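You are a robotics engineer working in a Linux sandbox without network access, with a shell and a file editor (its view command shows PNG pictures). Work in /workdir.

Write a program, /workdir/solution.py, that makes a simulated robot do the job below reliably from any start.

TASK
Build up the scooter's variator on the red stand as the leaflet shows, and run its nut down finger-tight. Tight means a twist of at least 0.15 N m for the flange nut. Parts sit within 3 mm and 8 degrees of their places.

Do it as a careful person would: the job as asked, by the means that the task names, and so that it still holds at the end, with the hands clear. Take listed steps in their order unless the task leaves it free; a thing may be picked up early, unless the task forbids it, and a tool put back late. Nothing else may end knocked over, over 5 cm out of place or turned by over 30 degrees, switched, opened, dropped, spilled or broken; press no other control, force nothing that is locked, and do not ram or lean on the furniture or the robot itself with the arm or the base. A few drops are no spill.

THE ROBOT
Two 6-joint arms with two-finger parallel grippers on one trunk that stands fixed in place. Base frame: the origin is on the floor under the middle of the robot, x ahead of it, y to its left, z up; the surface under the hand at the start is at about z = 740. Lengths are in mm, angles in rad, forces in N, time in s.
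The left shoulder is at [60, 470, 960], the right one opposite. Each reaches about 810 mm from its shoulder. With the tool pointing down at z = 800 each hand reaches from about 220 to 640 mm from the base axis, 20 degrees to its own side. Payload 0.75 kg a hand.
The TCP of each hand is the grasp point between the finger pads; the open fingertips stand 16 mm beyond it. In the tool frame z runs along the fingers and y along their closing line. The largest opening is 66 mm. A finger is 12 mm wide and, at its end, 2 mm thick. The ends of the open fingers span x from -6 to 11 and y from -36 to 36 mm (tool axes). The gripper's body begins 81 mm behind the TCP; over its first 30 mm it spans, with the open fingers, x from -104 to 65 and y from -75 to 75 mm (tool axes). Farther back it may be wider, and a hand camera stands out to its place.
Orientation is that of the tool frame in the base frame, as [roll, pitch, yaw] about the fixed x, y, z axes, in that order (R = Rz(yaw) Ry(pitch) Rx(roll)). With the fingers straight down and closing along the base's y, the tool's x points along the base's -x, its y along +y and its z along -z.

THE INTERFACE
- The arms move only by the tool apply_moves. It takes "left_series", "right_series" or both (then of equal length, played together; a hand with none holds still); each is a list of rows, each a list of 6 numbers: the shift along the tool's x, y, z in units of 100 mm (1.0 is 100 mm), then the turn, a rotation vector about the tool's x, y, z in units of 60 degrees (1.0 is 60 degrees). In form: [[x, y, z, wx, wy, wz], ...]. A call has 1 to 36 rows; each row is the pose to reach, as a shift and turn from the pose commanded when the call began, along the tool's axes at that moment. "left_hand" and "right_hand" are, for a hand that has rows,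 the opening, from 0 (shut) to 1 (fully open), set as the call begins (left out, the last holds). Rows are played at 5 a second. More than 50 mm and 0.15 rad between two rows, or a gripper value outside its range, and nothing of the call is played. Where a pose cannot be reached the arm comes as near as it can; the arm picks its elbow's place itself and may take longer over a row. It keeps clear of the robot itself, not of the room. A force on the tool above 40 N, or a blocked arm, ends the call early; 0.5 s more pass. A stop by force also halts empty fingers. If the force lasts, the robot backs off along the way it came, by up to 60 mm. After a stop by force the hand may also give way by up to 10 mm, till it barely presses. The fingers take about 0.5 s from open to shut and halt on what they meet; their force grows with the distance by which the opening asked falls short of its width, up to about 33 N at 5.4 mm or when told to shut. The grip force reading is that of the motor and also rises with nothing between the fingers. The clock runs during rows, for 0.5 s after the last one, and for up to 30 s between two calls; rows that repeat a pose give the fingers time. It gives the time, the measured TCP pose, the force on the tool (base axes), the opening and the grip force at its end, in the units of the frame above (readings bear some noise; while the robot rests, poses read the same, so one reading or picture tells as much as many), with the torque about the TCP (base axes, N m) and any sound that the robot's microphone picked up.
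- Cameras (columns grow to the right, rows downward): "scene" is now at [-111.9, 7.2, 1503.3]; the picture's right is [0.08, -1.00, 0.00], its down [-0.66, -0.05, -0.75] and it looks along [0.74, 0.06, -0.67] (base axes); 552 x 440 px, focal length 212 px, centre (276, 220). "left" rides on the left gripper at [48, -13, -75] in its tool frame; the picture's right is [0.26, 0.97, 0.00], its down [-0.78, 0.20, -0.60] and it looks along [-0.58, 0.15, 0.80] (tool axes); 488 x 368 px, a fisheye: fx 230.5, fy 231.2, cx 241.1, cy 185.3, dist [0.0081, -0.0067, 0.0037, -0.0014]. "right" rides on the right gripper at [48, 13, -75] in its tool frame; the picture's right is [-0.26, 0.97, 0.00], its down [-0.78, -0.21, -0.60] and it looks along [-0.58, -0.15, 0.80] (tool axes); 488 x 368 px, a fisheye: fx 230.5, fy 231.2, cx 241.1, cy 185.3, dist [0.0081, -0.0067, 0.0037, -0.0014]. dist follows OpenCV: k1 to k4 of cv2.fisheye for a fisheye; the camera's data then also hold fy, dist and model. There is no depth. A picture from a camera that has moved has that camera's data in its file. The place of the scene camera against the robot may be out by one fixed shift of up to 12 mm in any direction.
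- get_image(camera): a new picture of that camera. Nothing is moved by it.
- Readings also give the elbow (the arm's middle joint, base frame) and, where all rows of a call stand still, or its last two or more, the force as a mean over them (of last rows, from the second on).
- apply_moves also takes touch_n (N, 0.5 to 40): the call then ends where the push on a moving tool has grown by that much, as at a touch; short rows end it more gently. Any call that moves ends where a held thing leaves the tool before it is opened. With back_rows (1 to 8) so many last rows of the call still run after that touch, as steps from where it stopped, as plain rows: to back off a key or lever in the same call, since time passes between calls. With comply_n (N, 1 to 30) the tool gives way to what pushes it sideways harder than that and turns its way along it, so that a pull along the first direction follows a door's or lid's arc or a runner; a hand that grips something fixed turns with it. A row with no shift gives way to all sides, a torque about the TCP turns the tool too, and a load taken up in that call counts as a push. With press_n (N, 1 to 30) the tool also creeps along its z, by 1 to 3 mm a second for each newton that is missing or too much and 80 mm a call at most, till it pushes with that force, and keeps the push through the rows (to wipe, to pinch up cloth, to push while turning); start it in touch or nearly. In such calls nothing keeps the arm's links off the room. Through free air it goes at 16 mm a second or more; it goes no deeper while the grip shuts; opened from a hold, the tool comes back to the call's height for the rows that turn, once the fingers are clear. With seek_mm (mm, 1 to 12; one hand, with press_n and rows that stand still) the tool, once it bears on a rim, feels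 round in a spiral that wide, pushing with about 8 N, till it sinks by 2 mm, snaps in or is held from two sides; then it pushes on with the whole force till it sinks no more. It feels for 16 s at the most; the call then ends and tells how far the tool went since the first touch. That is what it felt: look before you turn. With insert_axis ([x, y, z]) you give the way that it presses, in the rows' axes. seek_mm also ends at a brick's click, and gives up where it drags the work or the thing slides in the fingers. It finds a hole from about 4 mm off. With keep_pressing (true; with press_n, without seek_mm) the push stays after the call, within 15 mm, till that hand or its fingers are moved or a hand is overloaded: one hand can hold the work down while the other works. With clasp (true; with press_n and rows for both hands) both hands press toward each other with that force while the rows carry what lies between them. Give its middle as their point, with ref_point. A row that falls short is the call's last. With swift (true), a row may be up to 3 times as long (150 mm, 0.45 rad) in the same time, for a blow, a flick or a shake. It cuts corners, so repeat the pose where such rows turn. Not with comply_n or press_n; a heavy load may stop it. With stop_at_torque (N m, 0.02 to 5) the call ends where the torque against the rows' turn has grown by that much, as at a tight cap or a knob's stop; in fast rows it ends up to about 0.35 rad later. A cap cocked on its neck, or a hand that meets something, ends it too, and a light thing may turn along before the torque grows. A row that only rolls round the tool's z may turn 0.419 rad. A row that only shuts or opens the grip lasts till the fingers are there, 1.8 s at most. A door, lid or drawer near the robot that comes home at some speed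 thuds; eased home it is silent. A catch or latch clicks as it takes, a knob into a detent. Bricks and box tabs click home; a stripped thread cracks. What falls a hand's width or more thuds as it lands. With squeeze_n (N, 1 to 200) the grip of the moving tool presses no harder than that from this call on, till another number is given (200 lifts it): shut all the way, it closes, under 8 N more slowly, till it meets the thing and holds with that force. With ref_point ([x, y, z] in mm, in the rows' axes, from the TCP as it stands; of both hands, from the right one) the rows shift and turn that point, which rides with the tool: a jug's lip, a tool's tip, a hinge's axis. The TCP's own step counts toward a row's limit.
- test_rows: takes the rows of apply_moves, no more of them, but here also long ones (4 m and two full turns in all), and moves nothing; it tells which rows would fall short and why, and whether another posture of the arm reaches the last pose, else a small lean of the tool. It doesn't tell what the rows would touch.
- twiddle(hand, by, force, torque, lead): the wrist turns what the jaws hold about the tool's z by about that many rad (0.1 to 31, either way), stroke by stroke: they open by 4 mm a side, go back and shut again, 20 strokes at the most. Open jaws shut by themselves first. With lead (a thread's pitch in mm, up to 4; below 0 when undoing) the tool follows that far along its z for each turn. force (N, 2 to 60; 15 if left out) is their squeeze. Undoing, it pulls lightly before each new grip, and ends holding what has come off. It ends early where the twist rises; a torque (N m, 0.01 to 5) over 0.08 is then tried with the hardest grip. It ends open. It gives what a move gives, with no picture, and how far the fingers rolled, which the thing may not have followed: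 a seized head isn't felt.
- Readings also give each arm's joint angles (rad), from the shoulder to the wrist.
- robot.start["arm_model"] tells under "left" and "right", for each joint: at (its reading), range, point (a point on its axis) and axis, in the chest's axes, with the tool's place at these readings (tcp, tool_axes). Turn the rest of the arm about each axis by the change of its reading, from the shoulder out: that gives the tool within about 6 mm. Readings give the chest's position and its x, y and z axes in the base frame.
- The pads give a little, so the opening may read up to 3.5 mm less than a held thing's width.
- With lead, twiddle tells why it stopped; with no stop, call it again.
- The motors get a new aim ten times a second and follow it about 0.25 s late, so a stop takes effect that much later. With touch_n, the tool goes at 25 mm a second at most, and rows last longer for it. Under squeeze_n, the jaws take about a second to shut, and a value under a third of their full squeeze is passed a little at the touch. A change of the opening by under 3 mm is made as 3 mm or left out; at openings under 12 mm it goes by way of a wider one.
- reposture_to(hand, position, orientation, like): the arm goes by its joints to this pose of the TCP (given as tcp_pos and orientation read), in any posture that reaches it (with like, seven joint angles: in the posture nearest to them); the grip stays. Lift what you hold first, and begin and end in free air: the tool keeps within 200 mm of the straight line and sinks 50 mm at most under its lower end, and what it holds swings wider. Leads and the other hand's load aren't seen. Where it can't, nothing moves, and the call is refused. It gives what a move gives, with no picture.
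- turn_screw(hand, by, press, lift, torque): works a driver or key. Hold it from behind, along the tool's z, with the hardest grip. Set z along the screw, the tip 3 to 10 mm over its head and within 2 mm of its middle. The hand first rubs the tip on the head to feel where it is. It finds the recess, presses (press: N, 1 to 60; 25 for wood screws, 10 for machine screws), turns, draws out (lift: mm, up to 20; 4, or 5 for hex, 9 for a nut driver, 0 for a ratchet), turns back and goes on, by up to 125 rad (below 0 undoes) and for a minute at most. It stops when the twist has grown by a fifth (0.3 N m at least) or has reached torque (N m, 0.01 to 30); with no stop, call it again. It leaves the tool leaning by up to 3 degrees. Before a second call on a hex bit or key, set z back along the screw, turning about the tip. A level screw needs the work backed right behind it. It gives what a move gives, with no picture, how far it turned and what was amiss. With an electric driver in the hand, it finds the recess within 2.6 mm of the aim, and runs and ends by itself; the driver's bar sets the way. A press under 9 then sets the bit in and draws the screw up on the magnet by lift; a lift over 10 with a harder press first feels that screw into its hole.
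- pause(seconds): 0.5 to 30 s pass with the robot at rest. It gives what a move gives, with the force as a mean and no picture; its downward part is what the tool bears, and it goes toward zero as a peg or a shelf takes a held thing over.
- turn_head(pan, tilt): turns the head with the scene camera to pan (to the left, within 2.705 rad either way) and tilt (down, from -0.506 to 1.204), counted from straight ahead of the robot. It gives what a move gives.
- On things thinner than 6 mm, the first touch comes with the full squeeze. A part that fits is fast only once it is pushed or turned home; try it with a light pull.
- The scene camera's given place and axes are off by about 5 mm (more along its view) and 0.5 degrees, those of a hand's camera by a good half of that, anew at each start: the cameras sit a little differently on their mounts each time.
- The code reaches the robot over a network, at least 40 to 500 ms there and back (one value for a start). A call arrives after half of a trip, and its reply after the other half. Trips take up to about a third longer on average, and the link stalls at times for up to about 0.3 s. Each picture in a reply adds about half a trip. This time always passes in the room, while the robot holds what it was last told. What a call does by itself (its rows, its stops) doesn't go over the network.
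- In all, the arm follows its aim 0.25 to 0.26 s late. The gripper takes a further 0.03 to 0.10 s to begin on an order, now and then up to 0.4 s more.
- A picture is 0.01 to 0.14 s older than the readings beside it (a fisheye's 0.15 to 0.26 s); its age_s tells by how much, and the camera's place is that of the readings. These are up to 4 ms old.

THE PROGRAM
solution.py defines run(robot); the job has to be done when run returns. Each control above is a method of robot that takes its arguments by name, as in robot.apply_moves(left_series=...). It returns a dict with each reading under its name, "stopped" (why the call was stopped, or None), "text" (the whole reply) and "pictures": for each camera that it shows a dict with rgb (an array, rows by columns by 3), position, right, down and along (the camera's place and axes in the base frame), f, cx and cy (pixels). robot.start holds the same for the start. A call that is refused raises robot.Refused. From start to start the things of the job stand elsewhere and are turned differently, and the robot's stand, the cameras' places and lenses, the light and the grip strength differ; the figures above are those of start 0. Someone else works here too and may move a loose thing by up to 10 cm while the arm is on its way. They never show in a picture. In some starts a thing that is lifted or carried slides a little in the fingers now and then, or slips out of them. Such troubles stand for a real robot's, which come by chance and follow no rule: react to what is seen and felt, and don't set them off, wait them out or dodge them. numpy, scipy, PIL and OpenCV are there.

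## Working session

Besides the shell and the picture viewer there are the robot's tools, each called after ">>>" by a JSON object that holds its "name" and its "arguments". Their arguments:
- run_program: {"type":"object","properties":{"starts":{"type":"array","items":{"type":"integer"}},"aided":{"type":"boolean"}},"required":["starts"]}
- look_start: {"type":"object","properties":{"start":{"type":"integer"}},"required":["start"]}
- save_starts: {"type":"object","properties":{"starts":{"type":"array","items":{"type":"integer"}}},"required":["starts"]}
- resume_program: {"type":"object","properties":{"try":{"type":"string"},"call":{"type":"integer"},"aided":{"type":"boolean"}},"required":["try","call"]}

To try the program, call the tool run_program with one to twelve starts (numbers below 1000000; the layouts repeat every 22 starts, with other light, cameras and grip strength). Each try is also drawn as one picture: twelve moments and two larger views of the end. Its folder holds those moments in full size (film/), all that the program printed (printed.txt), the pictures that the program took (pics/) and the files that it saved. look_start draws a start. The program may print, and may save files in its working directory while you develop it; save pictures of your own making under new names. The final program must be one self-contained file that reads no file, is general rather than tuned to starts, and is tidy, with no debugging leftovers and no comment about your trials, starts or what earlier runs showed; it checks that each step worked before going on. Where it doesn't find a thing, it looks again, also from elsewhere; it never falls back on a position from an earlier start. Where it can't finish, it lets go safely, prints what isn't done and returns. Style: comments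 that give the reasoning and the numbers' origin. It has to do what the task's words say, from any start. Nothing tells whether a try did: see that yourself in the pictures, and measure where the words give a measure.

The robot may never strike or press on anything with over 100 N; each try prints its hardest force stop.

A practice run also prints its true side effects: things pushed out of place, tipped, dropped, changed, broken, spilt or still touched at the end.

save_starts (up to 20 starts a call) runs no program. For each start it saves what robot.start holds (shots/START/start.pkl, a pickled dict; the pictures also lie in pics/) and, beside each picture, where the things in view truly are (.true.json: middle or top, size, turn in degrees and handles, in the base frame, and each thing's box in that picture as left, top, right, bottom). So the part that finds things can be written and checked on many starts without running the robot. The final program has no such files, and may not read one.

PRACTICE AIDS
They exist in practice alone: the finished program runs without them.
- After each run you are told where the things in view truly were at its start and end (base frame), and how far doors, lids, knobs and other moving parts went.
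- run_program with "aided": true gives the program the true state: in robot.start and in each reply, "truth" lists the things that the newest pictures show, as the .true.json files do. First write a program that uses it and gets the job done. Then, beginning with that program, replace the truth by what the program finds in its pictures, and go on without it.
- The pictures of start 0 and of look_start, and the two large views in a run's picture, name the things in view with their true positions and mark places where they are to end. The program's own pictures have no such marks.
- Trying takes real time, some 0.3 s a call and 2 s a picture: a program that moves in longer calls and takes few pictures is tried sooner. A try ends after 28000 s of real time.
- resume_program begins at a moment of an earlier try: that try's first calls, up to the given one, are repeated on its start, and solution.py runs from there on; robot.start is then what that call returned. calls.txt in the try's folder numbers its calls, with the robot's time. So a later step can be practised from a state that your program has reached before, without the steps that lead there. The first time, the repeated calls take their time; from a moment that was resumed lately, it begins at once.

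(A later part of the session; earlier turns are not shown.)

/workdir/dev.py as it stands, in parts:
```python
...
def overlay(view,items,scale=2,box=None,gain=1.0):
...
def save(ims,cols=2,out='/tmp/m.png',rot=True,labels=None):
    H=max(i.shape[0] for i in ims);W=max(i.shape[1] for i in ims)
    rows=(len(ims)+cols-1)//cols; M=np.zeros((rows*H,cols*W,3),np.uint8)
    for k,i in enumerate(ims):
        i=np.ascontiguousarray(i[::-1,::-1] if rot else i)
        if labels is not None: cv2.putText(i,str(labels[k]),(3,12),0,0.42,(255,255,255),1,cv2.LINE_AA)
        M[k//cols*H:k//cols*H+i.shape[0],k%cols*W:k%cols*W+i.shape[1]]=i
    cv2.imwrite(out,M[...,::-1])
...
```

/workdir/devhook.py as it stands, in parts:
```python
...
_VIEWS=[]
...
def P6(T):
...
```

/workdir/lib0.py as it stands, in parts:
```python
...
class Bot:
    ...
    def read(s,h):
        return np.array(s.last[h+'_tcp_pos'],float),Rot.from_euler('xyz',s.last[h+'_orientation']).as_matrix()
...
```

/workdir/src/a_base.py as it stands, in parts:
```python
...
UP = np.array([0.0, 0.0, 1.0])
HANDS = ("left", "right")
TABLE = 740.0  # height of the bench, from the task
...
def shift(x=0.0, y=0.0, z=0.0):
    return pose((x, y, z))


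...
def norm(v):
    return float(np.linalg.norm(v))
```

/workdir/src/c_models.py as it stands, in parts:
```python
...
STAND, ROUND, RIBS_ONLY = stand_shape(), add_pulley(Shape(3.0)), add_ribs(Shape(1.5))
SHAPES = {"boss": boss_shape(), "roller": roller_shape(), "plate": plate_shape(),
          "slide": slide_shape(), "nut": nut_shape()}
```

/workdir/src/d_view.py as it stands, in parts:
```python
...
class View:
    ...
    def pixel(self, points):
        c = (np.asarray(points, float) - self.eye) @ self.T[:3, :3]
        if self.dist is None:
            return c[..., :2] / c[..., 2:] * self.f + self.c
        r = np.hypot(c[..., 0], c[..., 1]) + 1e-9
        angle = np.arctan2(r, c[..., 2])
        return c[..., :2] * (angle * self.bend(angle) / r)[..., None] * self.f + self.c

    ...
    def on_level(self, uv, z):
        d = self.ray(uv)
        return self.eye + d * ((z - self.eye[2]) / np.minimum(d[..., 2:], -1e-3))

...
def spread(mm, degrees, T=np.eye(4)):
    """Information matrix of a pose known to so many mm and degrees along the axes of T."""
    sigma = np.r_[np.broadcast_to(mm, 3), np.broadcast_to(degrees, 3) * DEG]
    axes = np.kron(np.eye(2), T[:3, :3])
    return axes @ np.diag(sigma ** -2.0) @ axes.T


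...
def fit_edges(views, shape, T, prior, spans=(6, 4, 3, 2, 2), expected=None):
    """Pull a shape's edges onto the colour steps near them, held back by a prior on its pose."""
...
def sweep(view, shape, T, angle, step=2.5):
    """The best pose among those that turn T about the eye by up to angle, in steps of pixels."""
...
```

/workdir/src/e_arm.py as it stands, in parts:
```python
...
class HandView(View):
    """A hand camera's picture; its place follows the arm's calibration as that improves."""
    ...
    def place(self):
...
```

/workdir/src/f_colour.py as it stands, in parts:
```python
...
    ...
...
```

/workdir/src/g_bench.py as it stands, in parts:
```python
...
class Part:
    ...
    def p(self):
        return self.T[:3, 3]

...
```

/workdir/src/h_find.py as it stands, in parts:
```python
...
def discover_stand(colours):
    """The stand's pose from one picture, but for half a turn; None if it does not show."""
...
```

```bash
cd /workdir && cat src/f_colour.py src/g_bench.py src/h_find.py
```

```text
# ---------------------------------------------------------------- colours

class Colours:
    """The pixels of a hand camera's picture, sorted by their colour against the bench mat's."""

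    def __init__(self, view):
        soft = cv2.GaussianBlur(view.rgb, (0, 0), 0.7)
        logs = np.log(soft + 8)
        red, blue, light = logs[..., 0] - logs[..., 1], logs[..., 2] - logs[..., 1], soft[..., 1]
        rows, columns = np.indices(light.shape)
        uv = np.dstack([columns, rows])
        self.rays = view.ray(uv[::2, ::2])
        self.view = view
        self.open = view.inside(uv, 2) & ~self.covered(view.screens, 2)
        # The mat is the only large blue thing; ratios to it cancel the camera's colour cast.
        bluish = self.open & (blue - red > 0.2) & (light > 60)
        if bluish.sum() > 3000 or view.arm.mat is None:
            view.arm.mat = [np.median(c[bluish]) for c in (red, blue, light)]
        red, blue, light = red - view.arm.mat[0], blue - view.arm.mat[1], light / view.arm.mat[2]
        self.light = light
        # Measured (red, blue) against the mat: wood (0.38, -0.4), rollers and brass (0.45, -0.8
        # to -1.4), slides (-0.3, -0.7), the stand's foot (1.2, -0.1), steel (0.2, -0.07).
        self.mat = self.open & (red < 0.1) & (blue > -0.15) & (light > 0.35)
        self.wood = self.open & (red > 0.29) & (red < 0.62) & (blue < -0.27) & (blue > -0.66)
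        self.masks = {
            "yellow": (red > 0.15) & (blue < -0.72) & (red + blue < -0.28) & (light > 0.2),
            "green": (red < 0.1) & (blue < -0.22) & (red + blue < -0.42),
            "grey": (red > 0.1) & (red < 0.31) & (blue > -0.22) & (blue < 0.1),
            "red": (red > 0.75) & (blue > -0.4) & (light > 0.15)}
        for mask in self.masks.values():
            mask &= self.open

    def covered(self, solids, grow=0):
        """The pixels behind which some solids lie, and so many pixels round them."""
        hit = np.isfinite(self.view.reach(self.rays.reshape(-1, 3), solids))
        hit = np.kron(hit.reshape(self.rays.shape[:2]), np.ones((2, 2), np.uint8))
        return cv2.dilate(hit, np.ones((2 * grow + 1,) * 2, np.uint8)) > 0

    def blobs(self, mask, z):
        """Each patch of a mask: its middle at height z, its area there (mm2), its pixels."""
        count, labels, stats, centres = cv2.connectedComponentsWithStats(mask.astype(np.uint8))
        for i in range(1, count):
            if stats[i, cv2.CC_STAT_AREA] >= 12:
                p = self.view.on_level(centres[i], z)
                scale = norm(p - self.view.eye) / self.view.f[0]
                yield p, stats[i, cv2.CC_STAT_AREA] * scale ** 2, labels == i


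# ---------------------------------------------------------------- the bench and what is on it

BOARD = TABLE + 9  # top of the two parts boards
CLOTH = TABLE + 45  # folds of the duster
CELL = 3.0
GRID = np.mgrid[230:800:CELL, -600:600:CELL].transpose(1, 2, 0)
COLOUR = {"boss": "grey", "plate": "grey", "roller": "yellow", "nut": "yellow", "slide": "green"}
LUMP = Shape(3.0)  # stands in for a small thing that has not been looked at closely
LUMP.tube(0, 14, -12, 12)


class Part:
    def __init__(self, colour, T, kind=None):
        self.colour, self.T, self.kind = colour, T, kind
        self.failures = 0

    @property
    def p(self):
        return self.T[:3, 3]

    @property
    def solid(self):
        return SHAPES.get(self.kind, LUMP), self.T


@functools.lru_cache(None)
def gripper_points(opening):
    """Points on the gripper (tool frame) and the room each needs beyond the fingertips'."""
    points = []
    for back in 0, 2, 4.5, 8, 12, 17, 24, 32, 41, 51, 62, 77:
        xs = np.linspace(-1.2 - 0.36 * back, 8.5 + 0.21 * back + 6 * (back > 55), 5)
        ys = opening / 2 + np.linspace(0.08 * back, min(2.8 + 0.42 * back, 27), 3)
        points += itertools.product(xs, np.r_[ys, -ys], [15.7 - back])
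    # The body as the task gives it, the camera in front of it and the wrist behind it.
    points += itertools.product(np.linspace(-104, 65, 13), np.linspace(-75, 75, 11), [-81])
    points += itertools.product(np.linspace(-104, 65, 7), np.linspace(-75, 75, 7), [-111])
    points += itertools.product((35, 48, 61), (-28, -14, 0, 14, 28), [-68])
    points = np.r_[np.array(points), ring(50, -140, 16), ring(50, -175, 16)]
    return points, np.clip((8 - points[:, 2]) / 20, 0, 4)


class Bench:
    def __init__(self):
        self.stand = None
        self.fitted = []  # (kind, pose in the stand's frame) of what is already built in
        self.parts = []
        self.heights = np.full(GRID.shape[:2], TABLE)
        self.back = 800.0  # x of the leaflet's foot

    def floor(self, points):
        cell = np.round((np.asarray(points)[..., :2] - GRID[0, 0]) / CELL).astype(int)
        cell = np.clip(cell, 0, np.array(self.heights.shape) - 1)
        return self.heights[cell[..., 0], cell[..., 1]]

    def floors(self, p, radius):
        """The levels that a thing at p may be resting on."""
        return np.unique(np.minimum(self.floor(p + ring(radius, 0, 12)), BOARD))

    def assembly(self):
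        if self.stand is None:
            return []
        return [(STAND, self.stand)] + [(SHAPES[kind], self.stand @ T) for kind, T in self.fitted]

    def solids(self, but=None):
        return self.assembly() + [part.solid for part in self.parts if part is not but]

    def room(self, points, margins, solids):
        """The least distance of some points from everything, less their margins."""
        floor = self.floor(points)
        # Pegs and rails stand up to 8 mm over the boards; only fingertips are let that low.
        room = points[:, 2] - floor - 2 * margins * (floor == BOARD)
        # The leaflet leans back by more than 1 in 4.
        room = np.minimum(room, self.back + (points[:, 2] - TABLE) / 4 - points[:, 0])
        for shape, T in solids:
            near = np.flatnonzero(((points - T[:3, 3]) ** 2).sum(1) < (shape.radius + 25) ** 2)
            if len(near):
                room[near] = np.minimum(room[near], shape.distance(carry(inv(T), points[near])))
        return (room - margins).min()

    def clearance(self, tool, opening, solids=None, held=None):
        points, margins = gripper_points(round(opening))
        if held:
            corners = carry(held[1], held[0].corners)
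            points, margins = np.r_[points, corners], np.r_[margins, np.zeros(len(corners))]
        return self.room(carry(tool, points), margins, self.solids() if solids is None else solids)

    def chart(self, pictures):
        """Map the boards, the duster and the leaflet's foot from pictures sorted by colour."""
        cells = np.dstack([GRID, np.full(GRID.shape[:2], BOARD)])
        mat, wood, cloth = np.zeros((3, *GRID.shape[:2]))
        feet = []
        for colours in pictures:
            view = colours.view
            uv = view.pixel(cells).astype(np.float32)
            near = np.linalg.norm(cells - view.eye, axis=-1) < 420
            free = ~colours.covered(self.assembly(), 2)
            yellow = np.zeros_like(free)
            for _, area, pixels in colours.blobs(colours.masks["yellow"], BOARD):
                if area > 1800:  # more than three rollers side by side
                    yellow |= pixels
            for votes, mask in (mat, colours.mat), (wood, colours.wood), (cloth, yellow):
                votes += near * cv2.remap((mask & free).astype(np.uint8), uv, None, cv2.INTER_NEAREST)
            paper = colours.masks["grey"] & (colours.light > 1.05) & free
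            for _, area, pixels in colours.blobs(ndimage.binary_opening(paper, iterations=2), TABLE):
                points = view.on_level(np.argwhere(pixels)[:, ::-1], TABLE)
                ahead = points[(np.abs(points[:, 1]) < 450) & (points[:, 0] > 450), 0]
                if area > 6000 and len(ahead) > 500:
                    feet.append(np.percentile(ahead, 0.5))
        self.back = min(np.median(sorted(feet)[:5]) if feet else 800.0, 800.0)
        self.heights[:] = TABLE
        for votes, height in (wood - mat - cloth, BOARD), (cloth - mat - wood, CLOTH):
            mask = ndimage.binary_opening(votes > 0, iterations=2) & (GRID[..., 0] < self.back)
            outlines = cv2.findContours(mask.astype(np.uint8), cv2.RETR_EXTERNAL, cv2.CHAIN_APPROX_SIMPLE)
            for outline in outlines[0]:
                # Parts leave holes in a board's picture, but a board is convex.
                outline = cv2.convexHull(outline) if height == BOARD else outline
                if cv2.contourArea(outline) * CELL ** 2 > 1500:
                    cv2.fillPoly(self.heights, [outline], height)

    def in_bounds(self, p):
        return (GRID[0, 0, 0] < p[0] < self.back - 5 and abs(p[1]) < 540
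                and (self.floor(p + ring(8, 0, 6)) < CLOTH).all())


# ---------------------------------------------------------------- finding things in pictures

# The ways each part can rest: which of its own directions points up, and how many quarter
# turns it is from the way it goes in.
RESTS = {"boss": [((0, 0, 1), 0), ((1, 0, 0), 1)],
         "roller": [((1, 0, 0), 0), ((0, 0, 1), 1)],
         "plate": [((0, 0, 1), 0)],
         "nut": [((0, 0, 1), 0), ((0, 1, 0.2), 1), ((0, 0, -1), 2)],
         "slide": [((0, 0, 1), 0), ((1, 0, 0), 1), ((-1, 0, 0), 1), ((0, 1, 0), 1),
                   ((0, -1, 0), 1), ((0, 0, -1), 2)]}
# The turn about its own z after which a part looks the same.
SYMMETRY = {"boss": 0, "roller": 0, "plate": 120 * DEG, "nut": 60 * DEG, "slide": 2 * PI}


def upright(up):
    """The least turn that makes this direction point up."""
    up = unit(up)
    axis = np.cross(up, UP) if abs(up[2]) < 0.9999 else np.array([1.0, 0, 0])
    return turn(unit(axis) * np.arccos(np.clip(up[2], -1, 1)))


def attitudes(kind, ups, step):
    """All the different looks of a part with one of these directions up, step apart."""
    for up in ups:
        if abs(unit(up)[2]) > 0.9999:
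            period = SYMMETRY[kind]
        else:
            period = PI if SYMMETRY[kind] == 0 and up[2] == 0 else 2 * PI
        for yaw in np.arange(0, period + 1e-6 - step / 2 * (period > 0), step):
            yield rz(yaw) @ upright(up)


def askew(kind):
    """Directions that may point up when a part leans on something."""
    if SYMMETRY[kind] == 0:
        return [(np.sin(a), 0, np.cos(a)) for a in np.radians([22, 45, 68])]
    if kind == "slide":
        return [up for up in itertools.product((-1, 0, 1), repeat=3) if np.abs(up).sum() > 1]
    tilts = [11] if kind == "plate" else [22, 45]
    turns = np.arange(0, SYMMETRY[kind] - 0.01, 30 * DEG)
    return [(np.sin(a) * np.cos(b), np.sin(a) * np.sin(b), np.cos(a))
            for a in np.radians(tilts) for b in turns]


def foot(shape, T):
    """How far a posed shape reaches below its origin."""
    return -(shape.corners @ T[2, :3]).min()


def overlap(colours, kind, T):
    """The share of the part's outline, and of the band round it, that has the right colour."""
    if kind == "boss":  # it mirrors whatever is round it
        return 1.0
    view, shape = colours.view, SHAPES[kind]
    uv = view.pixel(carry(T, shape.corners))
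    low = np.maximum(uv.min(0).astype(int) - 4, 0)
    high = np.minimum(uv.max(0).astype(int) + 6, view.rgb.shape[1::-1])
    if (high - low < 3).any():
        return 0.0
    window = np.s_[low[1]:high[1], low[0]:high[0]]
    rays = view.ray(np.dstack(np.mgrid[window][::-1]).reshape(-1, 2))
    hit = np.isfinite(view.reach(rays, [(shape, T)])).reshape(high[::-1] - low[::-1])
    hit, mask = map(ndimage.binary_fill_holes, (hit, colours.masks[COLOUR[kind]][window]))
    counted = ndimage.binary_dilation(hit, iterations=4) & colours.open[window]
    return (hit & mask & counted).sum() / (((hit | mask) & counted).sum() + 10)


def refit(colours, kind, T, prior, spans=(4, 3, 3, 2, 2)):
    """The fit near T, with a score from 0 to 1 for edges and colour together."""
    fit = fit_edges([colours.view], SHAPES[kind], T, prior, spans)
    fit.kind = kind
    fit.score = fit.agree * overlap(colours, kind, fit.T) * min(fit.count / 30, 1)
    return fit


def hypotheses(colours, kind, uv, floors, ups, loose, keep=6):
    """The best fits of a part that shows at pixel uv and touches one of these floors."""
    view, shape = colours.view, SHAPES[kind]
    found = []
    for R in attitudes(kind, ups, 8 * DEG if kind == "plate" else 20 * DEG):
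        for floor in floors:
            z = floor + foot(shape, R)
            T = pose(view.on_level(uv, z)) @ R
            # A patch's middle is off the part's by up to half the part's size.
            angle = (0.7 if kind == "boss" else 0.3) * shape.radius / norm(T[:3, 3] - view.eye)
            T, score = sweep(view, shape, T, angle, max(1.5, angle * view.f[0] / 6))
            found.append((score, pose(view.on_level(view.pixel(T[:3, 3]), z), T[:3, :3])))
    found.sort(key=lambda item: -item[0])
    prior = spread((5, 5, 4), (12, 12, 15)) if loose else spread((5, 5, 1.2), (2, 2, 15))
    spans = (6, 5, 4, 3, 2, 2) if loose else (4, 3, 3, 2, 2)
    return [refit(colours, kind, T, prior, spans) for _, T in found[:keep]]


def recognise(colours, kinds, p, bench, thorough=True):
    """What lies at p, and how: fits, best first."""
    uv, fits = colours.view.pixel(p), []
    for kind in kinds:
        floors = bench.floors(p, SHAPES[kind].radius + 3)
        fits += hypotheses(colours, kind, uv, floors, [up for up, _ in RESTS[kind]], kind == "plate")
    if thorough and (len(floors) > 1 or max(fit.score for fit in fits) < 0.6):
        for kind in kinds:
            for fit in hypotheses(colours, kind, uv, floors[:1] + 2, askew(kind), True):
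                fit.score *= 1 if kind == "plate" else 0.95  # the freer fit must earn its place
                fits.append(fit)
    return sorted(fits, key=lambda fit: -fit.score)


def patches(colours, bench, colour, but=None):
    """Middles and areas of the whole patches of a colour that nothing known accounts for."""
    known = bench.assembly() + [part.solid for part in bench.parts if part.kind and part is not but]
    mask = colours.masks[colour] & ~colours.covered(known, 3)
    # Grey also arises where wood and mat blur together, but only a pixel or two wide.
    if colour == "grey":
        mask = cv2.morphologyEx(mask.astype(np.uint8), cv2.MORPH_OPEN, np.ones((3, 3), np.uint8))
    cut = ndimage.binary_dilation(~colours.open, iterations=2)
    for p, area, pixels in colours.blobs(mask, BOARD + 4):
        if area > 90 and bench.in_bounds(p) and norm(p - colours.view.eye) < 400:
            if not (pixels & cut).any():
                yield p, area


def note_small_parts(colours, bench):
    for colour in "yellow", "green":
        for p, area in patches(colours, bench, colour):
            if area < 1800 and all(norm((part.p - p)[:2]) > 17 for part in bench.parts
                                   if part.colour == colour):
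                p = colours.view.on_level(colours.view.pixel(p), min(bench.floor(p), BOARD) + 8)
                bench.parts.append(Part(colour, pose(p)))


def note_steel_part(pictures, bench, kind):
    """The plate and the boss are grey like much else, so their edges have to show as well."""
    least, most = (4000, 14000) if kind == "plate" else (90, 1800)
    seen = [(norm(p - colours.view.eye), p, colours) for colours in pictures
            for p, area in patches(colours, bench, "grey") if least < area < most]
    tried, best = [], (0.25, None)
    for _, p, colours in sorted(seen, key=lambda item: item[0]):
        if sum(norm(p - other) < 25 for other in tried) >= 2:
            continue
        tried.append(p)
        for fit in recognise(colours, [kind], p, bench, kind == "plate")[:2]:
            views = [c.view for c in pictures if norm(c.view.eye - p) < 380
                     and c.view.sees(fit.T[None, :3, 3], bench.assembly())[0]]
            support = sorted(sweep(view, SHAPES[kind], fit.T, 0.012, 1.5)[1] for view in views)
            score = np.sqrt(fit.score * max(sum(support[-3:]), 0) / 3)
            print("  ", kind, P6(fit.T), "%.2f %.2f" % (fit.score, score), np.round(support, 2).tolist())  #D
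            best = max(best, (score, fit.T), key=lambda item: item[0])
    if best[1] is not None:
        bench.parts.append(Part("grey", best[1], kind))


def sight_stand(view, T, screens=(), search=0.0):
    """Fit the stand near T; search is how far (rad) it may be off in the picture."""
    view = copy.copy(view)
    view.screens = view.screens + list(screens)
    if not search:
        return fit_edges([view], STAND, T, spread(3, 1.5), (4, 3, 2, 2))
    starts = [sweep(view, STAND, T @ rz(a * DEG), search) for a in (-5, 0, 5)]
    T = max(starts, key=lambda item: item[1])[0]
    return fit_edges([view], STAND, T, spread(15, 5), (6, 4, 4, 3, 2, 2))


def discover_stand(colours):
    """The stand's pose from one picture, but for half a turn; None if it does not show."""
    view = colours.view
    red = np.concatenate([np.zeros((0, 2))] + [
        np.argwhere(pixels)[:, ::-1] for p, area, pixels in colours.blobs(colours.masks["red"], TABLE + 11)
        if area > 300 and 250 < p[0] < 720 and abs(p[1]) < 400])
    if len(red) < 150:
        return None
    corners = view.on_level(red, TABLE + 11)[:, :2]
    middle = (np.percentile(corners, 1, 0) + np.percentile(corners, 99, 0)) / 2
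    T = shift(*middle, TABLE)
    T, _ = sweep(view, ROUND, T, 80 / norm(T[:3, 3] - view.eye), 3.0)
    T = fit_edges([view], ROUND, T, spread(15, 4), (6, 4, 4, 3)).T
    turns = sorted(((likeness(view, STAND, [T @ rz(a)], 1.5)[0], a)
                    for a in np.radians(range(0, 180, 3))), reverse=True)
    return max((fit_edges([view], STAND, T @ rz(a), spread(10, 4)) for _, a in turns[:4]),
               key=lambda fit: fit.agree)
```

```bash
cd /workdir && cat src/j_job.py devhook.py dev.py build.py exp/e2.py tab.py; ls runs runs/011_start23 runs/011_start23/pics | head -80
```

```text
# ---------------------------------------------------------------- the job

class Trouble(Exception):
    """A step cannot be done."""


class Worker:
    """Moves the arms about the bench and keeps the picture of the bench up to date."""

    def __init__(self, robot):
        self.robot = robot
        self.arms = [Arm(robot, hand) for hand in HANDS]
        self.bench = Bench()
        self.sightings, self.stay = [], 0

    # ------------------------------------------------------------ getting about

    def raised(self, arm, q, z):
        """The posture with the tool at least at height z, drawn in where the reach demands."""
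        T = forward(arm.hand, q)
        inward = unit((SHOULDER[arm.hand] - T[:3, 3]) * [1, 1, 0])
        for back in range(0, 200, 4):
            higher = arm.joints(pose(inward * back + UP * max(z - T[2, 3], 0)) @ T, -0.07)
            if higher is not None:
                return higher
        return q

    def route(self, arm, goal, opening):
        """Up, across by the joints and down again, as low as leaves 14 mm of room."""
        solids, opening = self.bench.solids(), max(opening, arm.width)

        def room(q):
            return self.bench.clearance(forward(arm.hand, q), opening, solids, arm.held)

        def between(a, b):
            n = int(np.abs((b - a) * [28, 28, 20, 10, 10, 7.5]).max()) + 1  # about 20 mm apart
            return [a + (b - a) * (i + 1) / n for i in range(n)]

        ends = arm.tool[2, 3], forward(arm.hand, goal)[2, 3]
        tight = min(room(arm.q), room(goal)) - 1
        best = (-np.inf, None)
        for z in [min(ends)] + list(np.arange(max(ends), max(max(ends), 960) + 1, 20)):
            a, b = self.raised(arm, arm.q, z), self.raised(arm, goal, z)
            lifts, across = between(arm.q, a) + between(b, goal), between(a, b)
            spare = min(min(map(room, across)) - 14, min(map(room, lifts)) - min(tight, 5))
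            if spare > best[0]:
                best = spare, [a, b, goal]
            if spare >= 0:
                break
        return best[1]

    def travel(self, arm, T, opening=None):
        goal = arm.joints(T)
        if goal is None:
            raise Trouble("a pose is out of reach")
        for other in self.arms:
            if other is not arm and norm((other.tool - T)[:2, 3]) < 380:
                self.park(other)
        for _ in range(3):
            arm.anchor()
            if arm.follow(self.route(arm, goal, opening or 0), opening=opening, hold=2):
                return
            arm.glide(shift(z=20) @ arm.tool)
        raise Trouble("the arm is stopped on its way")

    def park(self, arm):
        home = shift(300, arm.side * 440, 960) @ DOWN
        if norm((arm.tool - home)[:3, 3]) > 40:
            arm.anchor()
            arm.follow(self.route(arm, arm.joints(home), 0))

    def viewpoint(self, arm, p, distance, lean=10, swing=0, off=15):
        """A free pose from which p shows, so many degrees from the tool's axis, before the fingers."""
        sight = turn(unit(np.cross(UP, -arm.mount[:3, 3])) * off * DEG)[:3, 2]
        outward = heading(p - SHOULDER[arm.hand])
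        solids = self.bench.solids()
        options = itertools.product((0, 30, 70), range(0, 60, 10), (0, 25, -25, 60, -60))
        for farther, more, aside in sorted(options, key=lambda o: o[0] + o[1] + abs(o[2]) / 2):
            T = rz(outward + (swing + aside) * DEG) @ ry(-(lean + more) * DEG) @ DOWN
            T = pose(p - carry(T, arm.mount[:3, 3] + (distance + farther) * sight)) @ T
            if arm.joints(T, 0.05) is not None and self.bench.clearance(T, 66, solids, arm.held) > 12:
                eye = carry(T, arm.mount[:3, 3])
                sightline = eye + np.outer(np.linspace(0, 1 - 25 / distance, 30), p - eye)
                if self.bench.stand is None or norm((p - self.bench.stand[:3, 3])[:2]) < 62 \
                        or self.bench.room(sightline, np.zeros(30), self.bench.assembly()) > 8:
                    return T
        return None

    def view_of(self, arm, p, distance, **options):
        T = self.viewpoint(arm, p, distance, **options)
        if T is None:
            return None
        self.travel(arm, T, opening=None if arm.held else 66)
        return arm.look()

    # ------------------------------------------------------------ the stand and the calibration

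    def fitted_solids(self):
        return self.bench.assembly()[1:]

    def sight(self, view, search=0.0):
        """The stand's pose as this picture shows it, or None; it also serves the calibration."""
        fit = sight_stand(view, self.bench.stand, self.fitted_solids(), search)
        print("  stand in", view.index, view.arm.hand, "%.2f" % fit.agree, fit.count, D6(gap(fit.T, self.bench.stand)))  #D
        dev_mark(view, "stand", fit.T)  #D
        if fit.agree < 0.5 or fit.count < 120:
            return None
        self.sightings.append(Sighting(view, fit, self.stay))
        return fit.T

    def recalibrate(self):
        self.bench.stand = calibrate(self.arms, self.sightings[:16] + self.sightings[16:][-16:])

    def sweep_bench(self, variant=0):
        """Pictures of all the bench that the arms can reach, overlapping by half."""
        views = []
        for arm in self.arms:
            for x, y in (400, 340), (600, 340), (610, 110), (420, 100):
                p = np.array([x + 30 * np.sin(2.0 * variant), arm.side * (y + 40 * np.sin(variant)), TABLE])
                views.append(self.view_of(arm, p, 250, lean=5, swing=25 * np.sin(4.0 * variant), off=8))
            self.park(arm)
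        return [view for view in views if view]

    def find_stand(self, views):
        """Find the stand, and calibrate both arms on it."""
        fits = [(discover_stand(Colours(view)), view) for view in views]
        fits = [(fit.agree * min(fit.count / 700, 1), fit.T) for fit, _ in fits if fit]
        print("discover", [(round(s, 2), P6(T)) for s, T in fits])  #D
        if not fits or max(score for score, _ in fits) < 0.4:
            return False
        T = max(fits, key=lambda item: item[0])[1]
        self.bench.stand = shift(T[0, 3], T[1, 3], TABLE) @ rz(heading(T[:, 0]))
        # Views that differ in lean and roll tell the wrist's offsets apart.
        close = []
        for arm in self.arms:
            for distance, lean, swing in (190, 0, 35), (190, 35, 0), (190, 0, -35):
                close.append(self.view_of(arm, carry(self.bench.stand, 45 * UP), distance,
                                          lean=lean, swing=swing, off=5))
            self.park(arm)
        close = [view for view in close if view]
        seen = [(view, self.sight(view, 10 * DEG)) for view in close]
        seen = [(view, T) for view, T in seen if T is not None]
        if {view.arm for view, _ in seen} != set(self.arms):
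            self.sightings.clear()
            return False
        # Foot and channels look the same after half a turn; only the three ribs tell.
        ribs = [sum(likeness(view, RIBS_ONLY, [T @ rz(a)], 0.8)[0] for view, T in seen) for a in (0, PI)]
        print("ribs", ribs)  #D
        if ribs[1] > ribs[0]:
            for sighting in self.sightings:
                sighting.seen = sighting.seen @ rz(PI)
        self.recalibrate()
        for view in views:
            if norm(view.eye - self.bench.stand[:3, 3]) < 340:
                self.sight(view.place(), 3 * DEG)
        self.recalibrate()
        return True

    # ------------------------------------------------------------ the loose parts

    def take_stock(self, views):
        pictures = [Colours(view.place()) for view in views]
        self.bench.chart(pictures)
        self.bench.parts = []
        for kind in "plate", "boss":
            if all(kind != other for other, _ in self.bench.fitted):
                note_steel_part(pictures, self.bench, kind)
        for colours in pictures:
            note_small_parts(colours, self.bench)
        print("back %.0f" % self.bench.back, [(p.kind or p.colour, p.p.round().tolist()) for p in self.bench.parts])  #D

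    def get_to_know(self):
        for variant in range(3):
            views = self.sweep_bench(variant)
            for arm in self.arms:
                arm.find_fingers([view for view in views if view.arm is arm])
            if self.find_stand([view.place() for view in views]):
                return self.take_stock(views)
        raise Trouble("the red stand was not found")
import pickle as _pk, os as _os
np.set_printoptions(suppress=True, linewidth=200, precision=1)
_VIEWS=[]
def dev_view(v):
    v.index=len(_VIEWS); _VIEWS.append(v)
def dev_dump(job=None,name='views.pkl'):
    out=[]
    for v in _VIEWS:
        held=None
        if v.held: held=([k for k,s in SHAPES.items() if s is v.held[0]][0],v.held[1])
        out.append(dict(pic=v.picture,hand=v.arm.hand,read=v.read,width=v.width,held=held,T=v.T,tool=v.tool,marks=getattr(v,'marks',[]),offset=v.arm.offset,mount=v.arm.mount,told=v.arm.told_mount))
    _pk.dump(out,open(name,'wb'))
def dev_mark(v,kind,T,label=''):
    if not hasattr(v,'marks'): v.marks=[]
    v.marks.append((kind,inv(v.T)@T,label))
def P6(T):
    return '[%.1f %.1f %.1f | z %.2f %.2f %.2f yaw %.1f]'%(*T[:3,3],*T[:3,2],heading(T[:,0])/DEG)
def D6(d):
    return '(%.1f %.1f %.1f | %.1f %.1f %.1f)'%(*d[:3],*(d[3:]/DEG))
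import glob,pickle,json,sys,time
for f in sorted(glob.glob('/workdir/src/*.py')): exec(compile(open(f).read(),f,'exec'))
exec(open('/workdir/devhook.py').read())
np.set_printoptions(suppress=True,linewidth=200,precision=2)
def camT(p):
    u,_,v=np.linalg.svd(np.c_[p['right'],p['down'],p['along']]); return pose(p['position'],u@v)
def overlay(view,items,scale=2,box=None,gain=1.0):
    im=cv2.resize(np.clip(view.rgb*gain,0,255).astype(np.uint8),None,fx=scale,fy=scale,interpolation=cv2.INTER_CUBIC)
    for k,(shape,T) in enumerate(items):
        pts,_=view.edges(shape,T)
        for uv in (view.pixel(carry(T,pts))+0.5)*scale-0.5:
            cv2.circle(im,(int(uv[0]*16),int(uv[1]*16)),10,[(255,0,255),(255,0,0),(0,0,255),(0,255,255)][k%4],-1,cv2.LINE_AA,4)
    if box is not None:
        c,r=box; c=(np.array(c)*scale).astype(int); r=int(r*scale)
        im=cv2.copyMakeBorder(im,2*r,2*r,2*r,2*r,0); c=np.clip(c,-r,[im.shape[1]-3*r-2*r+r,im.shape[0]-3*r-2*r+r])+2*r; im=im[c[1]-r:c[1]+r,c[0]-r:c[0]+r]
    return im
def save(ims,cols=2,out='/tmp/m.png',rot=True,labels=None):
    H=max(i.shape[0] for i in ims);W=max(i.shape[1] for i in ims)
    rows=(len(ims)+cols-1)//cols; M=np.zeros((rows*H,cols*W,3),np.uint8)
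    for k,i in enumerate(ims):
        i=np.ascontiguousarray(i[::-1,::-1] if rot else i)
        if labels is not None: cv2.putText(i,str(labels[k]),(3,12),0,0.42,(255,255,255),1,cv2.LINE_AA)
        M[k//cols*H:k//cols*H+i.shape[0],k%cols*W:k%cols*W+i.shape[1]]=i
    cv2.imwrite(out,M[...,::-1])
def refine(make,params,obs,free,spans=(4,3,2,2,1.5),prior=None,psig=2.0):
    """obs: list of [views, T]; params dict -> jointly refined with the poses. make(params, spacing-frozen)"""
    names=list(free); p0=dict(params)
    prior=spread(20,10) if prior is None else prior
    T0=[o[1].copy() for o in obs]
    for span in spans:
        sh=make(params); alt=[]
        for n in names:
            for eps in (0.01,-0.01):
                q=dict(params); q[n]+=eps; s2=make(q)
                if len(s2.points)==len(sh.points): break
            alt.append((s2,eps))
        N=len(names)+6*len(obs); Js=[];rs=[];ws=[]
        for k,(views,T) in enumerate(obs):
          for v in views:
            eye=carry(inv(T),v.eye); allp,allt=sh.edges(eye); pts,tan=v.edges(sh,T)
            if len(pts)==0: continue
            idx=np.argmin(np.linalg.norm(allp[None]-pts[:,None],axis=2)+np.linalg.norm(allt[None]-tan[:,None],axis=2),1)
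            w=carry(T,pts); uv,nr=v.across(w,tan@T[:3,:3].T); off,cl=v.find_edges(uv,nr,span)
            push=np.stack([((v.pixel(w+0.1*e)-uv)*nr).sum(1)/0.1 for e in np.eye(3)],1)
            J=np.zeros((len(pts),N)); J[:,len(names)+6*k:len(names)+6*k+6]=np.c_[push,np.cross(w-T[:3,3],push)]
            for j,(s2,eps) in enumerate(alt):
                e2=s2.edges(eye)[0]
                if len(e2)==len(allp): J[:,j]=(((e2[idx]-pts)/eps@T[:3,:3].T)*push).sum(1)
            Js.append(J);rs.append(off);ws.append(cl)
        J,r,cl=map(np.concatenate,(Js,rs,ws)); P=np.zeros((N,N)); g=np.zeros(N)
        for j,n in enumerate(names): P[j,j]=psig**-2; g[j]=p0[n]-params[n]
        for k,o in enumerate(obs): s=slice(len(names)+6*k,len(names)+6*k+6); P[s,s]=prior[k] if isinstance(prior,list) else prior; g[s]=gap(T0[k],o[1])
        d=np.zeros(N)
        for _ in range(5):
            w=cl/(1+((r-J@d)/(0.2*span+0.1))**2)**2/0.49; H=J.T@(J*w[:,None])+P; d=np.linalg.solve(H,J.T@(w*r)+P@g)
        params=dict(params)
        for j,n in enumerate(names): params[n]+=d[j]
        for k,o in enumerate(obs): o[1]=nudge(o[1],d[len(names)+6*k:len(names)+6*k+6])
    sd=np.sqrt(np.diag(np.linalg.inv(H)))
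    print(', '.join('%s=%.2f(%.2f)'%(n,params[n],sd[j]) for j,n in enumerate(names)),'agree %.2f'%((cl*(abs(r-J@d)<0.8)).mean()))
    return params
import sys,glob,re
args=sys.argv[1:]; final='--final' in args
text=''.join(open(f).read() for f in sorted(glob.glob('/workdir/src/*.py')))
if final:
    text=''.join(l for l in text.splitlines(True) if not l.rstrip().endswith('#D'))
else:
    text+='\n\n'+open('/workdir/devhook.py').read()
    for f in args: text+='\n\n'+open(f).read()
open('/workdir/solution.py','w').write(text)
compile(text,'solution.py','exec')
def run(robot):
    import traceback
    w=Worker(robot)
    try:
        w.get_to_know(); print('stand',P6(w.bench.stand))
    except Exception: traceback.print_exc()
    dev_dump()
import json,glob,sys
def things(s):
    out=[]
    for c in ('scene','left','right'):
        T=json.load(open(f'shots/{s}/pics/000_{c}.true.json'))['things']
        for t in T:
            t={k:v for k,v in t.items() if k!='box'}
            if t not in out: out.append(t)
    return out
if __name__=='__main__':
  for s in map(int,sys.argv[1:]):
    T=things(s)
    print('---',s)
    d={}
    for t in T:
        if 'size' not in t: print('   ??',t); continue
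        d.setdefault(t['name'],[]).append('(%d,%d,%d y%d t%d)'%(*t['centre'],t['yaw'],t['tilt']))
    for k,v in d.items(): print('  ',k[:6],len(v),' '.join(v))
runs:
002_start1
004_start0
005_start44
006_start44
007_start44
008_start44
009_start24
009_start66
010_start24
010_start66
011_start23

runs/011_start23:
calls.txt
film
film.png
pics
printed.txt
solution.py
views.pkl

runs/011_start23/pics:
000_left.json
000_left.png
000_right.json
000_right.png
000_scene.json
000_scene.png
003_left.json
003_left.png
006_left.json
006_left.png
008_left.json
008_left.png
014_left.json
014_left.png
018_right.json
018_right.png
020_right.json
020_right.png
023_right.json
023_right.png
025_right.json
025_right.png
030_left.json
030_left.png
032_left.json
032_left.png
035_left.json
035_left.png
039_right.json
039_right.png
042_right.json
042_right.png
045_right.json
045_right.png
```

View /workdir/start0/pics/000_scene.png

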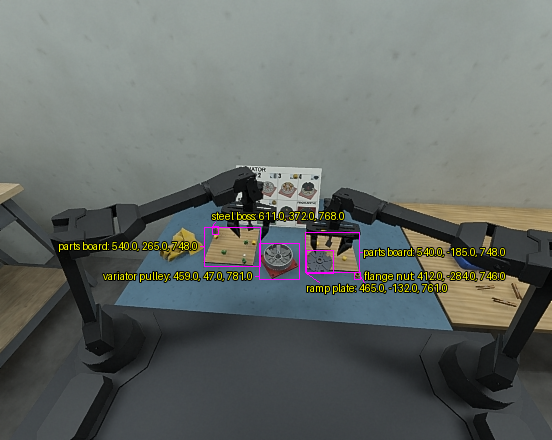

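```bash
cd /workdir && cat > replay.py <<'EOF'
exec(open('/workdir/dev.py').read())
class FakeArm:
    def __init__(s,hand): s.hand=hand; s.mat=None; s.side=1 if hand=='left' else -1
def load(run,name='views.pkl',final=True):
    D=pickle.load(open(f'/workdir/runs/{run}/{name}','rb'))
    arms={h:FakeArm(h) for h in HANDS}; V=[]
    _VIEWS.clear()
    for d in D:
        a=arms[d['hand']]; a.offset=d['offset'].copy(); a.mount=d['mount']; a.told_mount=d['told']; a.width=d['width']
        a.held=(SHAPES[d['held'][0]],d['held'][1]) if d['held'] else None
        v=HandView(d['pic'],a,d['read']); v.marks=d['marks']; v.T0=d['T']; V.append(v)
    return arms,V
def show_masks(c):
    im=(c.view.rgb*0.5).astype(np.uint8)
    for k,col in ('yellow',(255,255,0)),('green',(0,255,0)),('grey',(255,255,255)),('red',(255,0,0)): im[c.masks[k]]=col
    return im
def marks(v,scale=2,box=None,gain=1.0):
    return overlay(v,[((STAND if k=='stand' else SHAPES[k]),v.T@T) for k,T,_ in v.marks],scale,box,gain)
EOF
cat > t19.py <<'EOF'
exec(open('/workdir/replay.py').read())
arms,V=load('011_start23')
save([v.rgb.astype(np.uint8) for v in V[:8]],cols=4,labels=range(8))
save([show_masks(Colours(v)) for v in V[:8]],cols=4,labels=range(8),out='/tmp/m2.png')
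EOF
python3 t19.py; cat runs/011_start23/printed.txt | cut -c1-250; python3 tab.py 23
```

```text
left fingers [ 1.5  0.5 -4.8  0.3 -0.   0. ] [np.float32(1.0), np.float32(0.99), np.float32(0.99), np.float32(0.97)]
right fingers [ 2.3 -0.9  1.7  0.2  0.2 -0.2] [np.float32(1.0), np.float32(0.99), np.float32(0.99), np.float32(1.0)]
discover [(np.float32(0.15), '[523.2 114.9 725.9 | z 0.05 -0.02 1.00 yaw 5.0]'), (np.float32(0.28), '[518.5 53.5 749.8 | z 0.21 0.18 0.96 yaw 77.1]'), (np.float32(0.32), '[532.6 55.5 741.1 | z -0.16 0.03 0.99 yaw 3.5]'), (np.float32(0.08), '[585.9 21
  stand in 8 left 0.72 708 (-2.2 2.4 -0.0 | 2.4 -1.7 3.8)
  stand in 9 left 0.71 781 (-9.6 -3.4 -4.5 | 2.0 -0.6 2.0)
  stand in 10 left 0.76 698 (-6.9 3.9 -5.9 | 2.7 -0.9 3.5)
  stand in 11 right 0.83 763 (-10.1 4.8 8.0 | 2.3 1.9 0.5)
  stand in 12 right 0.72 851 (-9.3 5.7 5.6 | 3.2 0.8 0.6)
  stand in 13 right 0.55 686 (-11.4 5.7 -0.3 | 1.6 2.5 0.5)
ribs [np.float64(-1.5762726141750096), np.float64(2.6976373488369214)]
calibrated [ 1.  -0.1  0.  -3.3 -0.5  1.   0.3  0.   0.2 -2.3  0.6 -3.5] rms 2.75 6
  stand in 2 left 0.78 658 (-0.2 -0.1 -0.8 | -0.1 0.2 -0.4)
  stand in 3 left 0.72 953 (0.6 0.0 -0.8 | -0.3 -0.1 -0.5)
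  stand in 6 right 0.86 773 (0.0 -1.7 -1.3 | -0.3 -0.7 0.1)
  stand in 7 right 0.82 900 (0.7 1.9 2.3 | -0.0 -0.8 0.3)
calibrated [ 0.8 -0.2  0.2 -3.1 -0.7  1.1  0.  -0.2  0.8 -1.7  0.6 -2.9] rms 1.68 10
   boss [570.3 129.5 751.1 | z 0.06 -1.00 0.01 yaw 31.6] 0.60 0.43 [0.35, 0.6]
   boss [592.5 138.9 760.0 | z -1.00 -0.04 -0.09 yaw -161.0] 0.43 0.23 [0.08, 0.29]
   boss [481.7 208.8 760.1 | z -0.01 -1.00 -0.05 yaw -111.3] 0.28 0.13 [0.18]
   boss [490.3 207.0 759.9 | z 0.94 -0.34 0.04 yaw -145.8] 0.22 0.11 [0.17]
   boss [582.2 143.4 768.2 | z -0.03 0.04 1.00 yaw 1.6] 0.50 0.27 [0.12, 0.33]
   boss [579.0 133.3 750.8 | z 0.19 -0.98 0.01 yaw 123.1] 0.41 0.36 [0.46, 0.51]
back 689 [('boss', [570.0, 130.0, 751.0]), ('yellow', [419.0, 353.0, 748.0]), ('yellow', [510.0, 232.0, 757.0]), ('yellow', [566.0, 305.0, 757.0]), ('green', [528.0, 389.0, 748.0]), ('green', [525.0, 319.0, 757.0]), ('green', [569.0, 222.0, 757.0]), 
stand [531.5 41.9 740.0 | z 0.00 0.00 1.00 yaw -90.7]
--- 23
   ?? {'name': 'duster', 'centre': [509.0, 507.0, 759.0], 'corners': [[424.0, 524.0, 752.0], [517.0, 403.0, 741.0], [613.0, 539.0, 768.0], [467.0, 583.0, 756.0]], 'top_z': 791.0, 'own_corners': [[434.0, 565.0, 769.0], [487.0, 512.0, 741.0], [467.0, 449.0, 741.0], [581.0, 580.0, 741.0]], 'lies_open': 0.28}
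   variat 1 (532,47,781 y-90 t0)
   steel  1 (578,135,751 y4 t90)
   ramp p 1 (495,-105,763 y79 t0)
   roller 6 (509,236,759 y-96 t0) (503,-209,759 y24 t0) (568,310,759 y-170 t0) (660,-250,750 y85 t0) (417,356,747 y-37 t90) (611,-88,759 y103 t0)
   slide  3 (521,324,758 y120 t0) (567,227,758 y-44 t0) (527,393,746 y-144 t90)
   flange 1 (589,-271,755 y166 t0)
   parts  2 (540,265,748 y-90 t0) (525,-170,748 y-95 t0)
```

View /tmp/m.png

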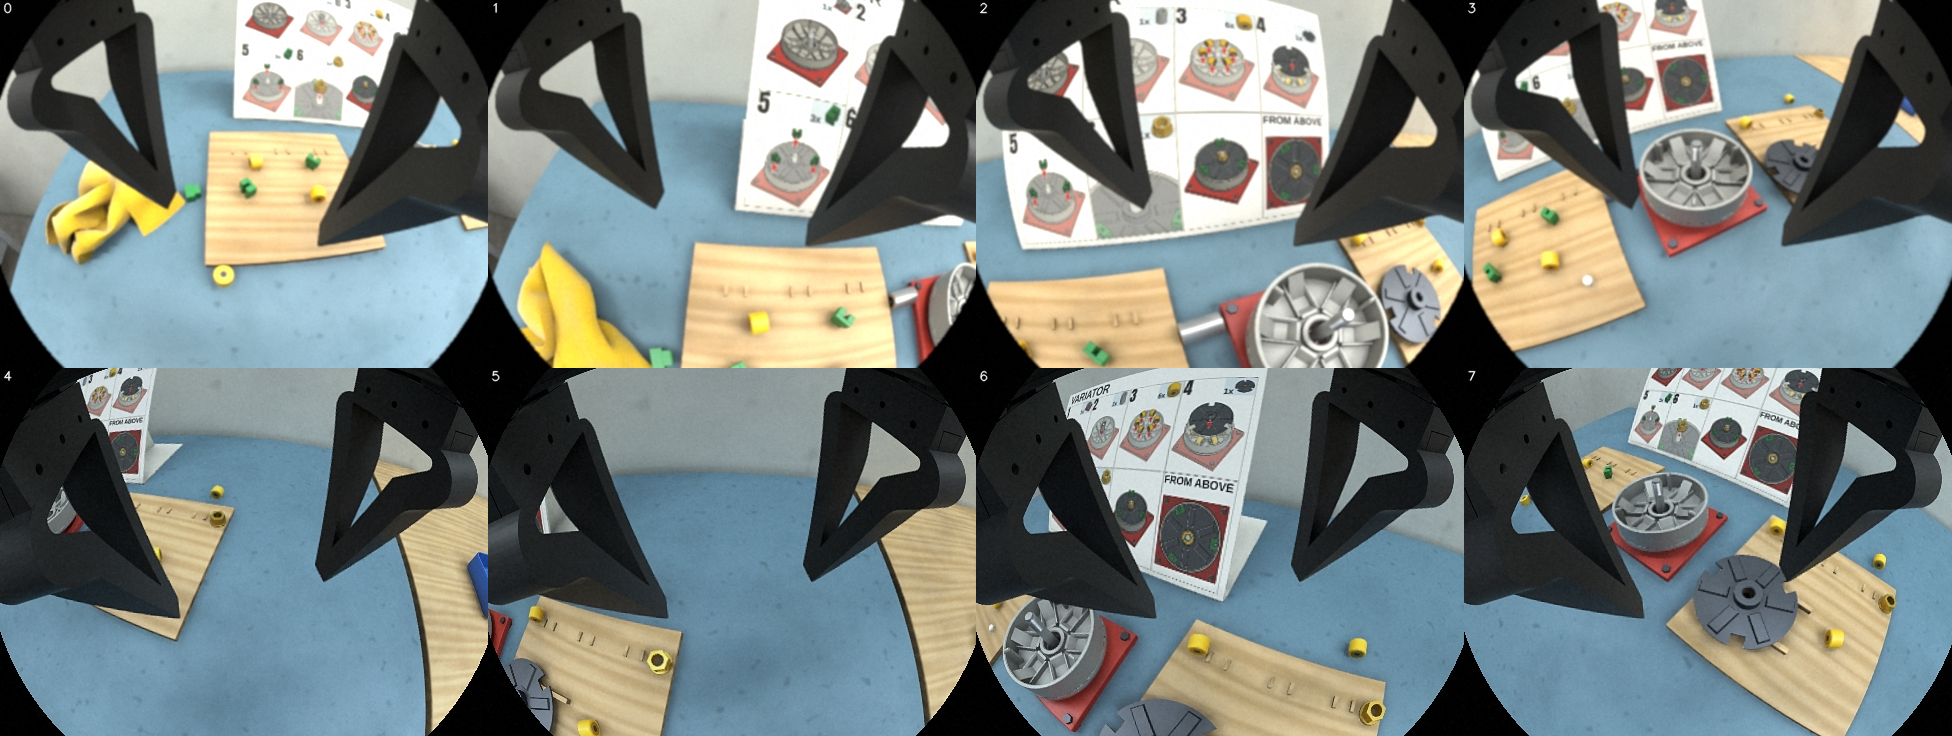

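View /tmp/m2.png

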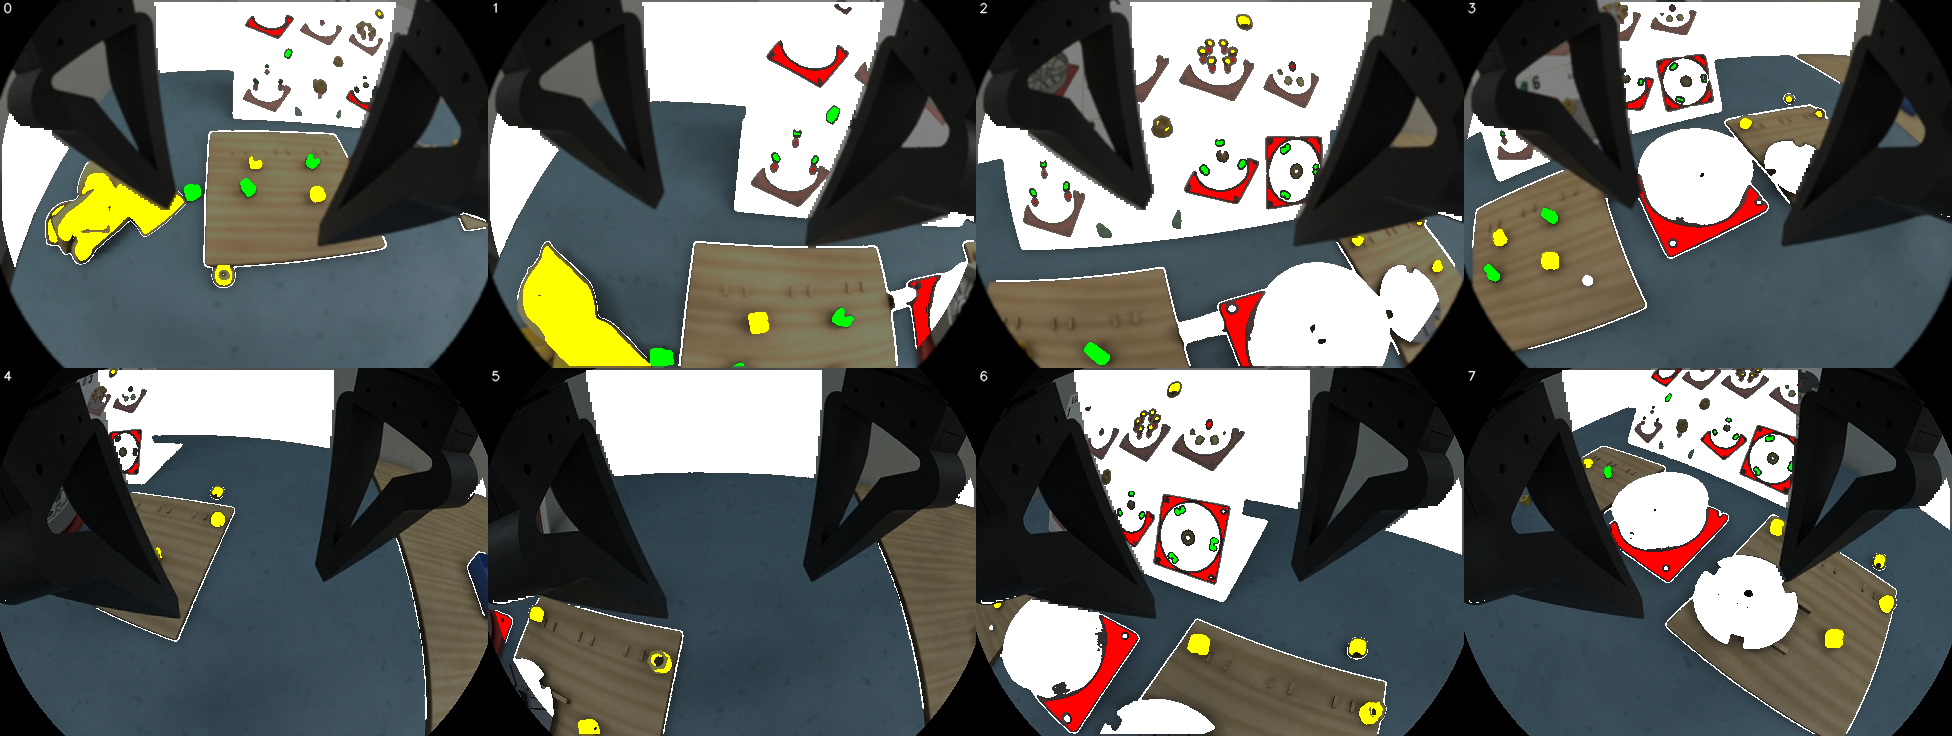

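```bash
cd /workdir && cat > t20.py <<'EOF'
exec(open('/workdir/replay.py').read())
arms,V=load('011_start23')
for a in arms.values(): a.offset=a.offset*0
ims=[]
for k in (2,3,6,7):
    v=V[k].place(); c=Colours(v)
    red = np.concatenate([np.zeros((0, 2))] + [np.argwhere(pixels)[:, ::-1] for p, area, pixels in c.blobs(c.masks["red"], TABLE + 11) if area > 300 and 250 < p[0] < 720 and abs(p[1]) < 400])
    corners = v.on_level(red, TABLE + 11)[:, :2]
    middle = (np.percentile(corners, 1, 0) + np.percentile(corners, 99, 0)) / 2
    T = shift(*middle, TABLE)
    T1, s = sweep(v, ROUND, T, 80 / norm(T[:3, 3] - v.eye), 3.0)
    f=fit_edges([v], ROUND, T1, spread(15, 4), (6, 4, 4, 3))
    t=time.time(); F=discover_stand(c)
    print(k,middle,P6(T1),s,P6(f.T),f.agree,P6(F.T),F.agree,F.count,time.time()-t, 'true', P6(v.T@v.marks[0][1]))
    ims+= [overlay(v,[(ROUND,T1)],2,(v.pixel(T1[:3,3]+30*UP),110)),overlay(v,[(STAND,F.T)],2,(v.pixel(T1[:3,3]+30*UP),110))]
save(ims,cols=4)
EOF
python3 t20.py
```

```text
2 [565.65  99.81] [519.3 55.3 752.1 | z 0.19 0.19 0.96 yaw -5.7] 0.34259082122770584 [520.7 52.8 749.4 | z 0.17 0.19 0.97 yaw -5.4] 0.39468822 [518.5 53.5 749.8 | z 0.21 0.18 0.96 yaw 77.1] 0.3314322 584 0.4523782730102539 true [533.9 52.9 732.1 | z -0.02 -0.05 1.00 yaw -90.3]
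3 [508.51  55.91] [524.0 59.2 748.5 | z -0.06 -0.00 1.00 yaw 1.2] 0.48525405774349856 [529.6 56.1 743.3 | z -0.12 0.03 0.99 yaw 1.3] 0.40781057 [532.6 55.5 741.1 | z -0.16 0.03 0.99 yaw 3.5] 0.316516 958 0.4725663661956787 true [537.0 52.1 738.7 | z -0.03 -0.04 1.00 yaw -91.3]
6 [538.8  20.2] [542.0 42.8 759.2 | z -0.01 -0.10 0.99 yaw -0.2] 0.321159522331261 [538.9 46.5 756.0 | z 0.04 -0.13 0.99 yaw 0.2] 0.36481166 [538.2 52.1 752.8 | z 0.05 -0.17 0.98 yaw 91.2] 0.44611126 798 0.41515231132507324 true [540.1 59.4 750.9 | z 0.00 -0.05 1.00 yaw -93.5]
7 [537.13  50.29] [542.6 48.5 742.4 | z -0.01 0.00 1.00 yaw -0.6] 0.6152312526013868 [539.6 49.6 745.7 | z 0.02 -0.03 1.00 yaw -0.6] 0.83188856 [539.7 49.3 747.2 | z 0.00 -0.04 1.00 yaw 86.0] 0.8044298 903 0.3958613872528076 true [539.7 49.3 747.2 | z 0.00 -0.04 1.00 yaw -94.0]
```

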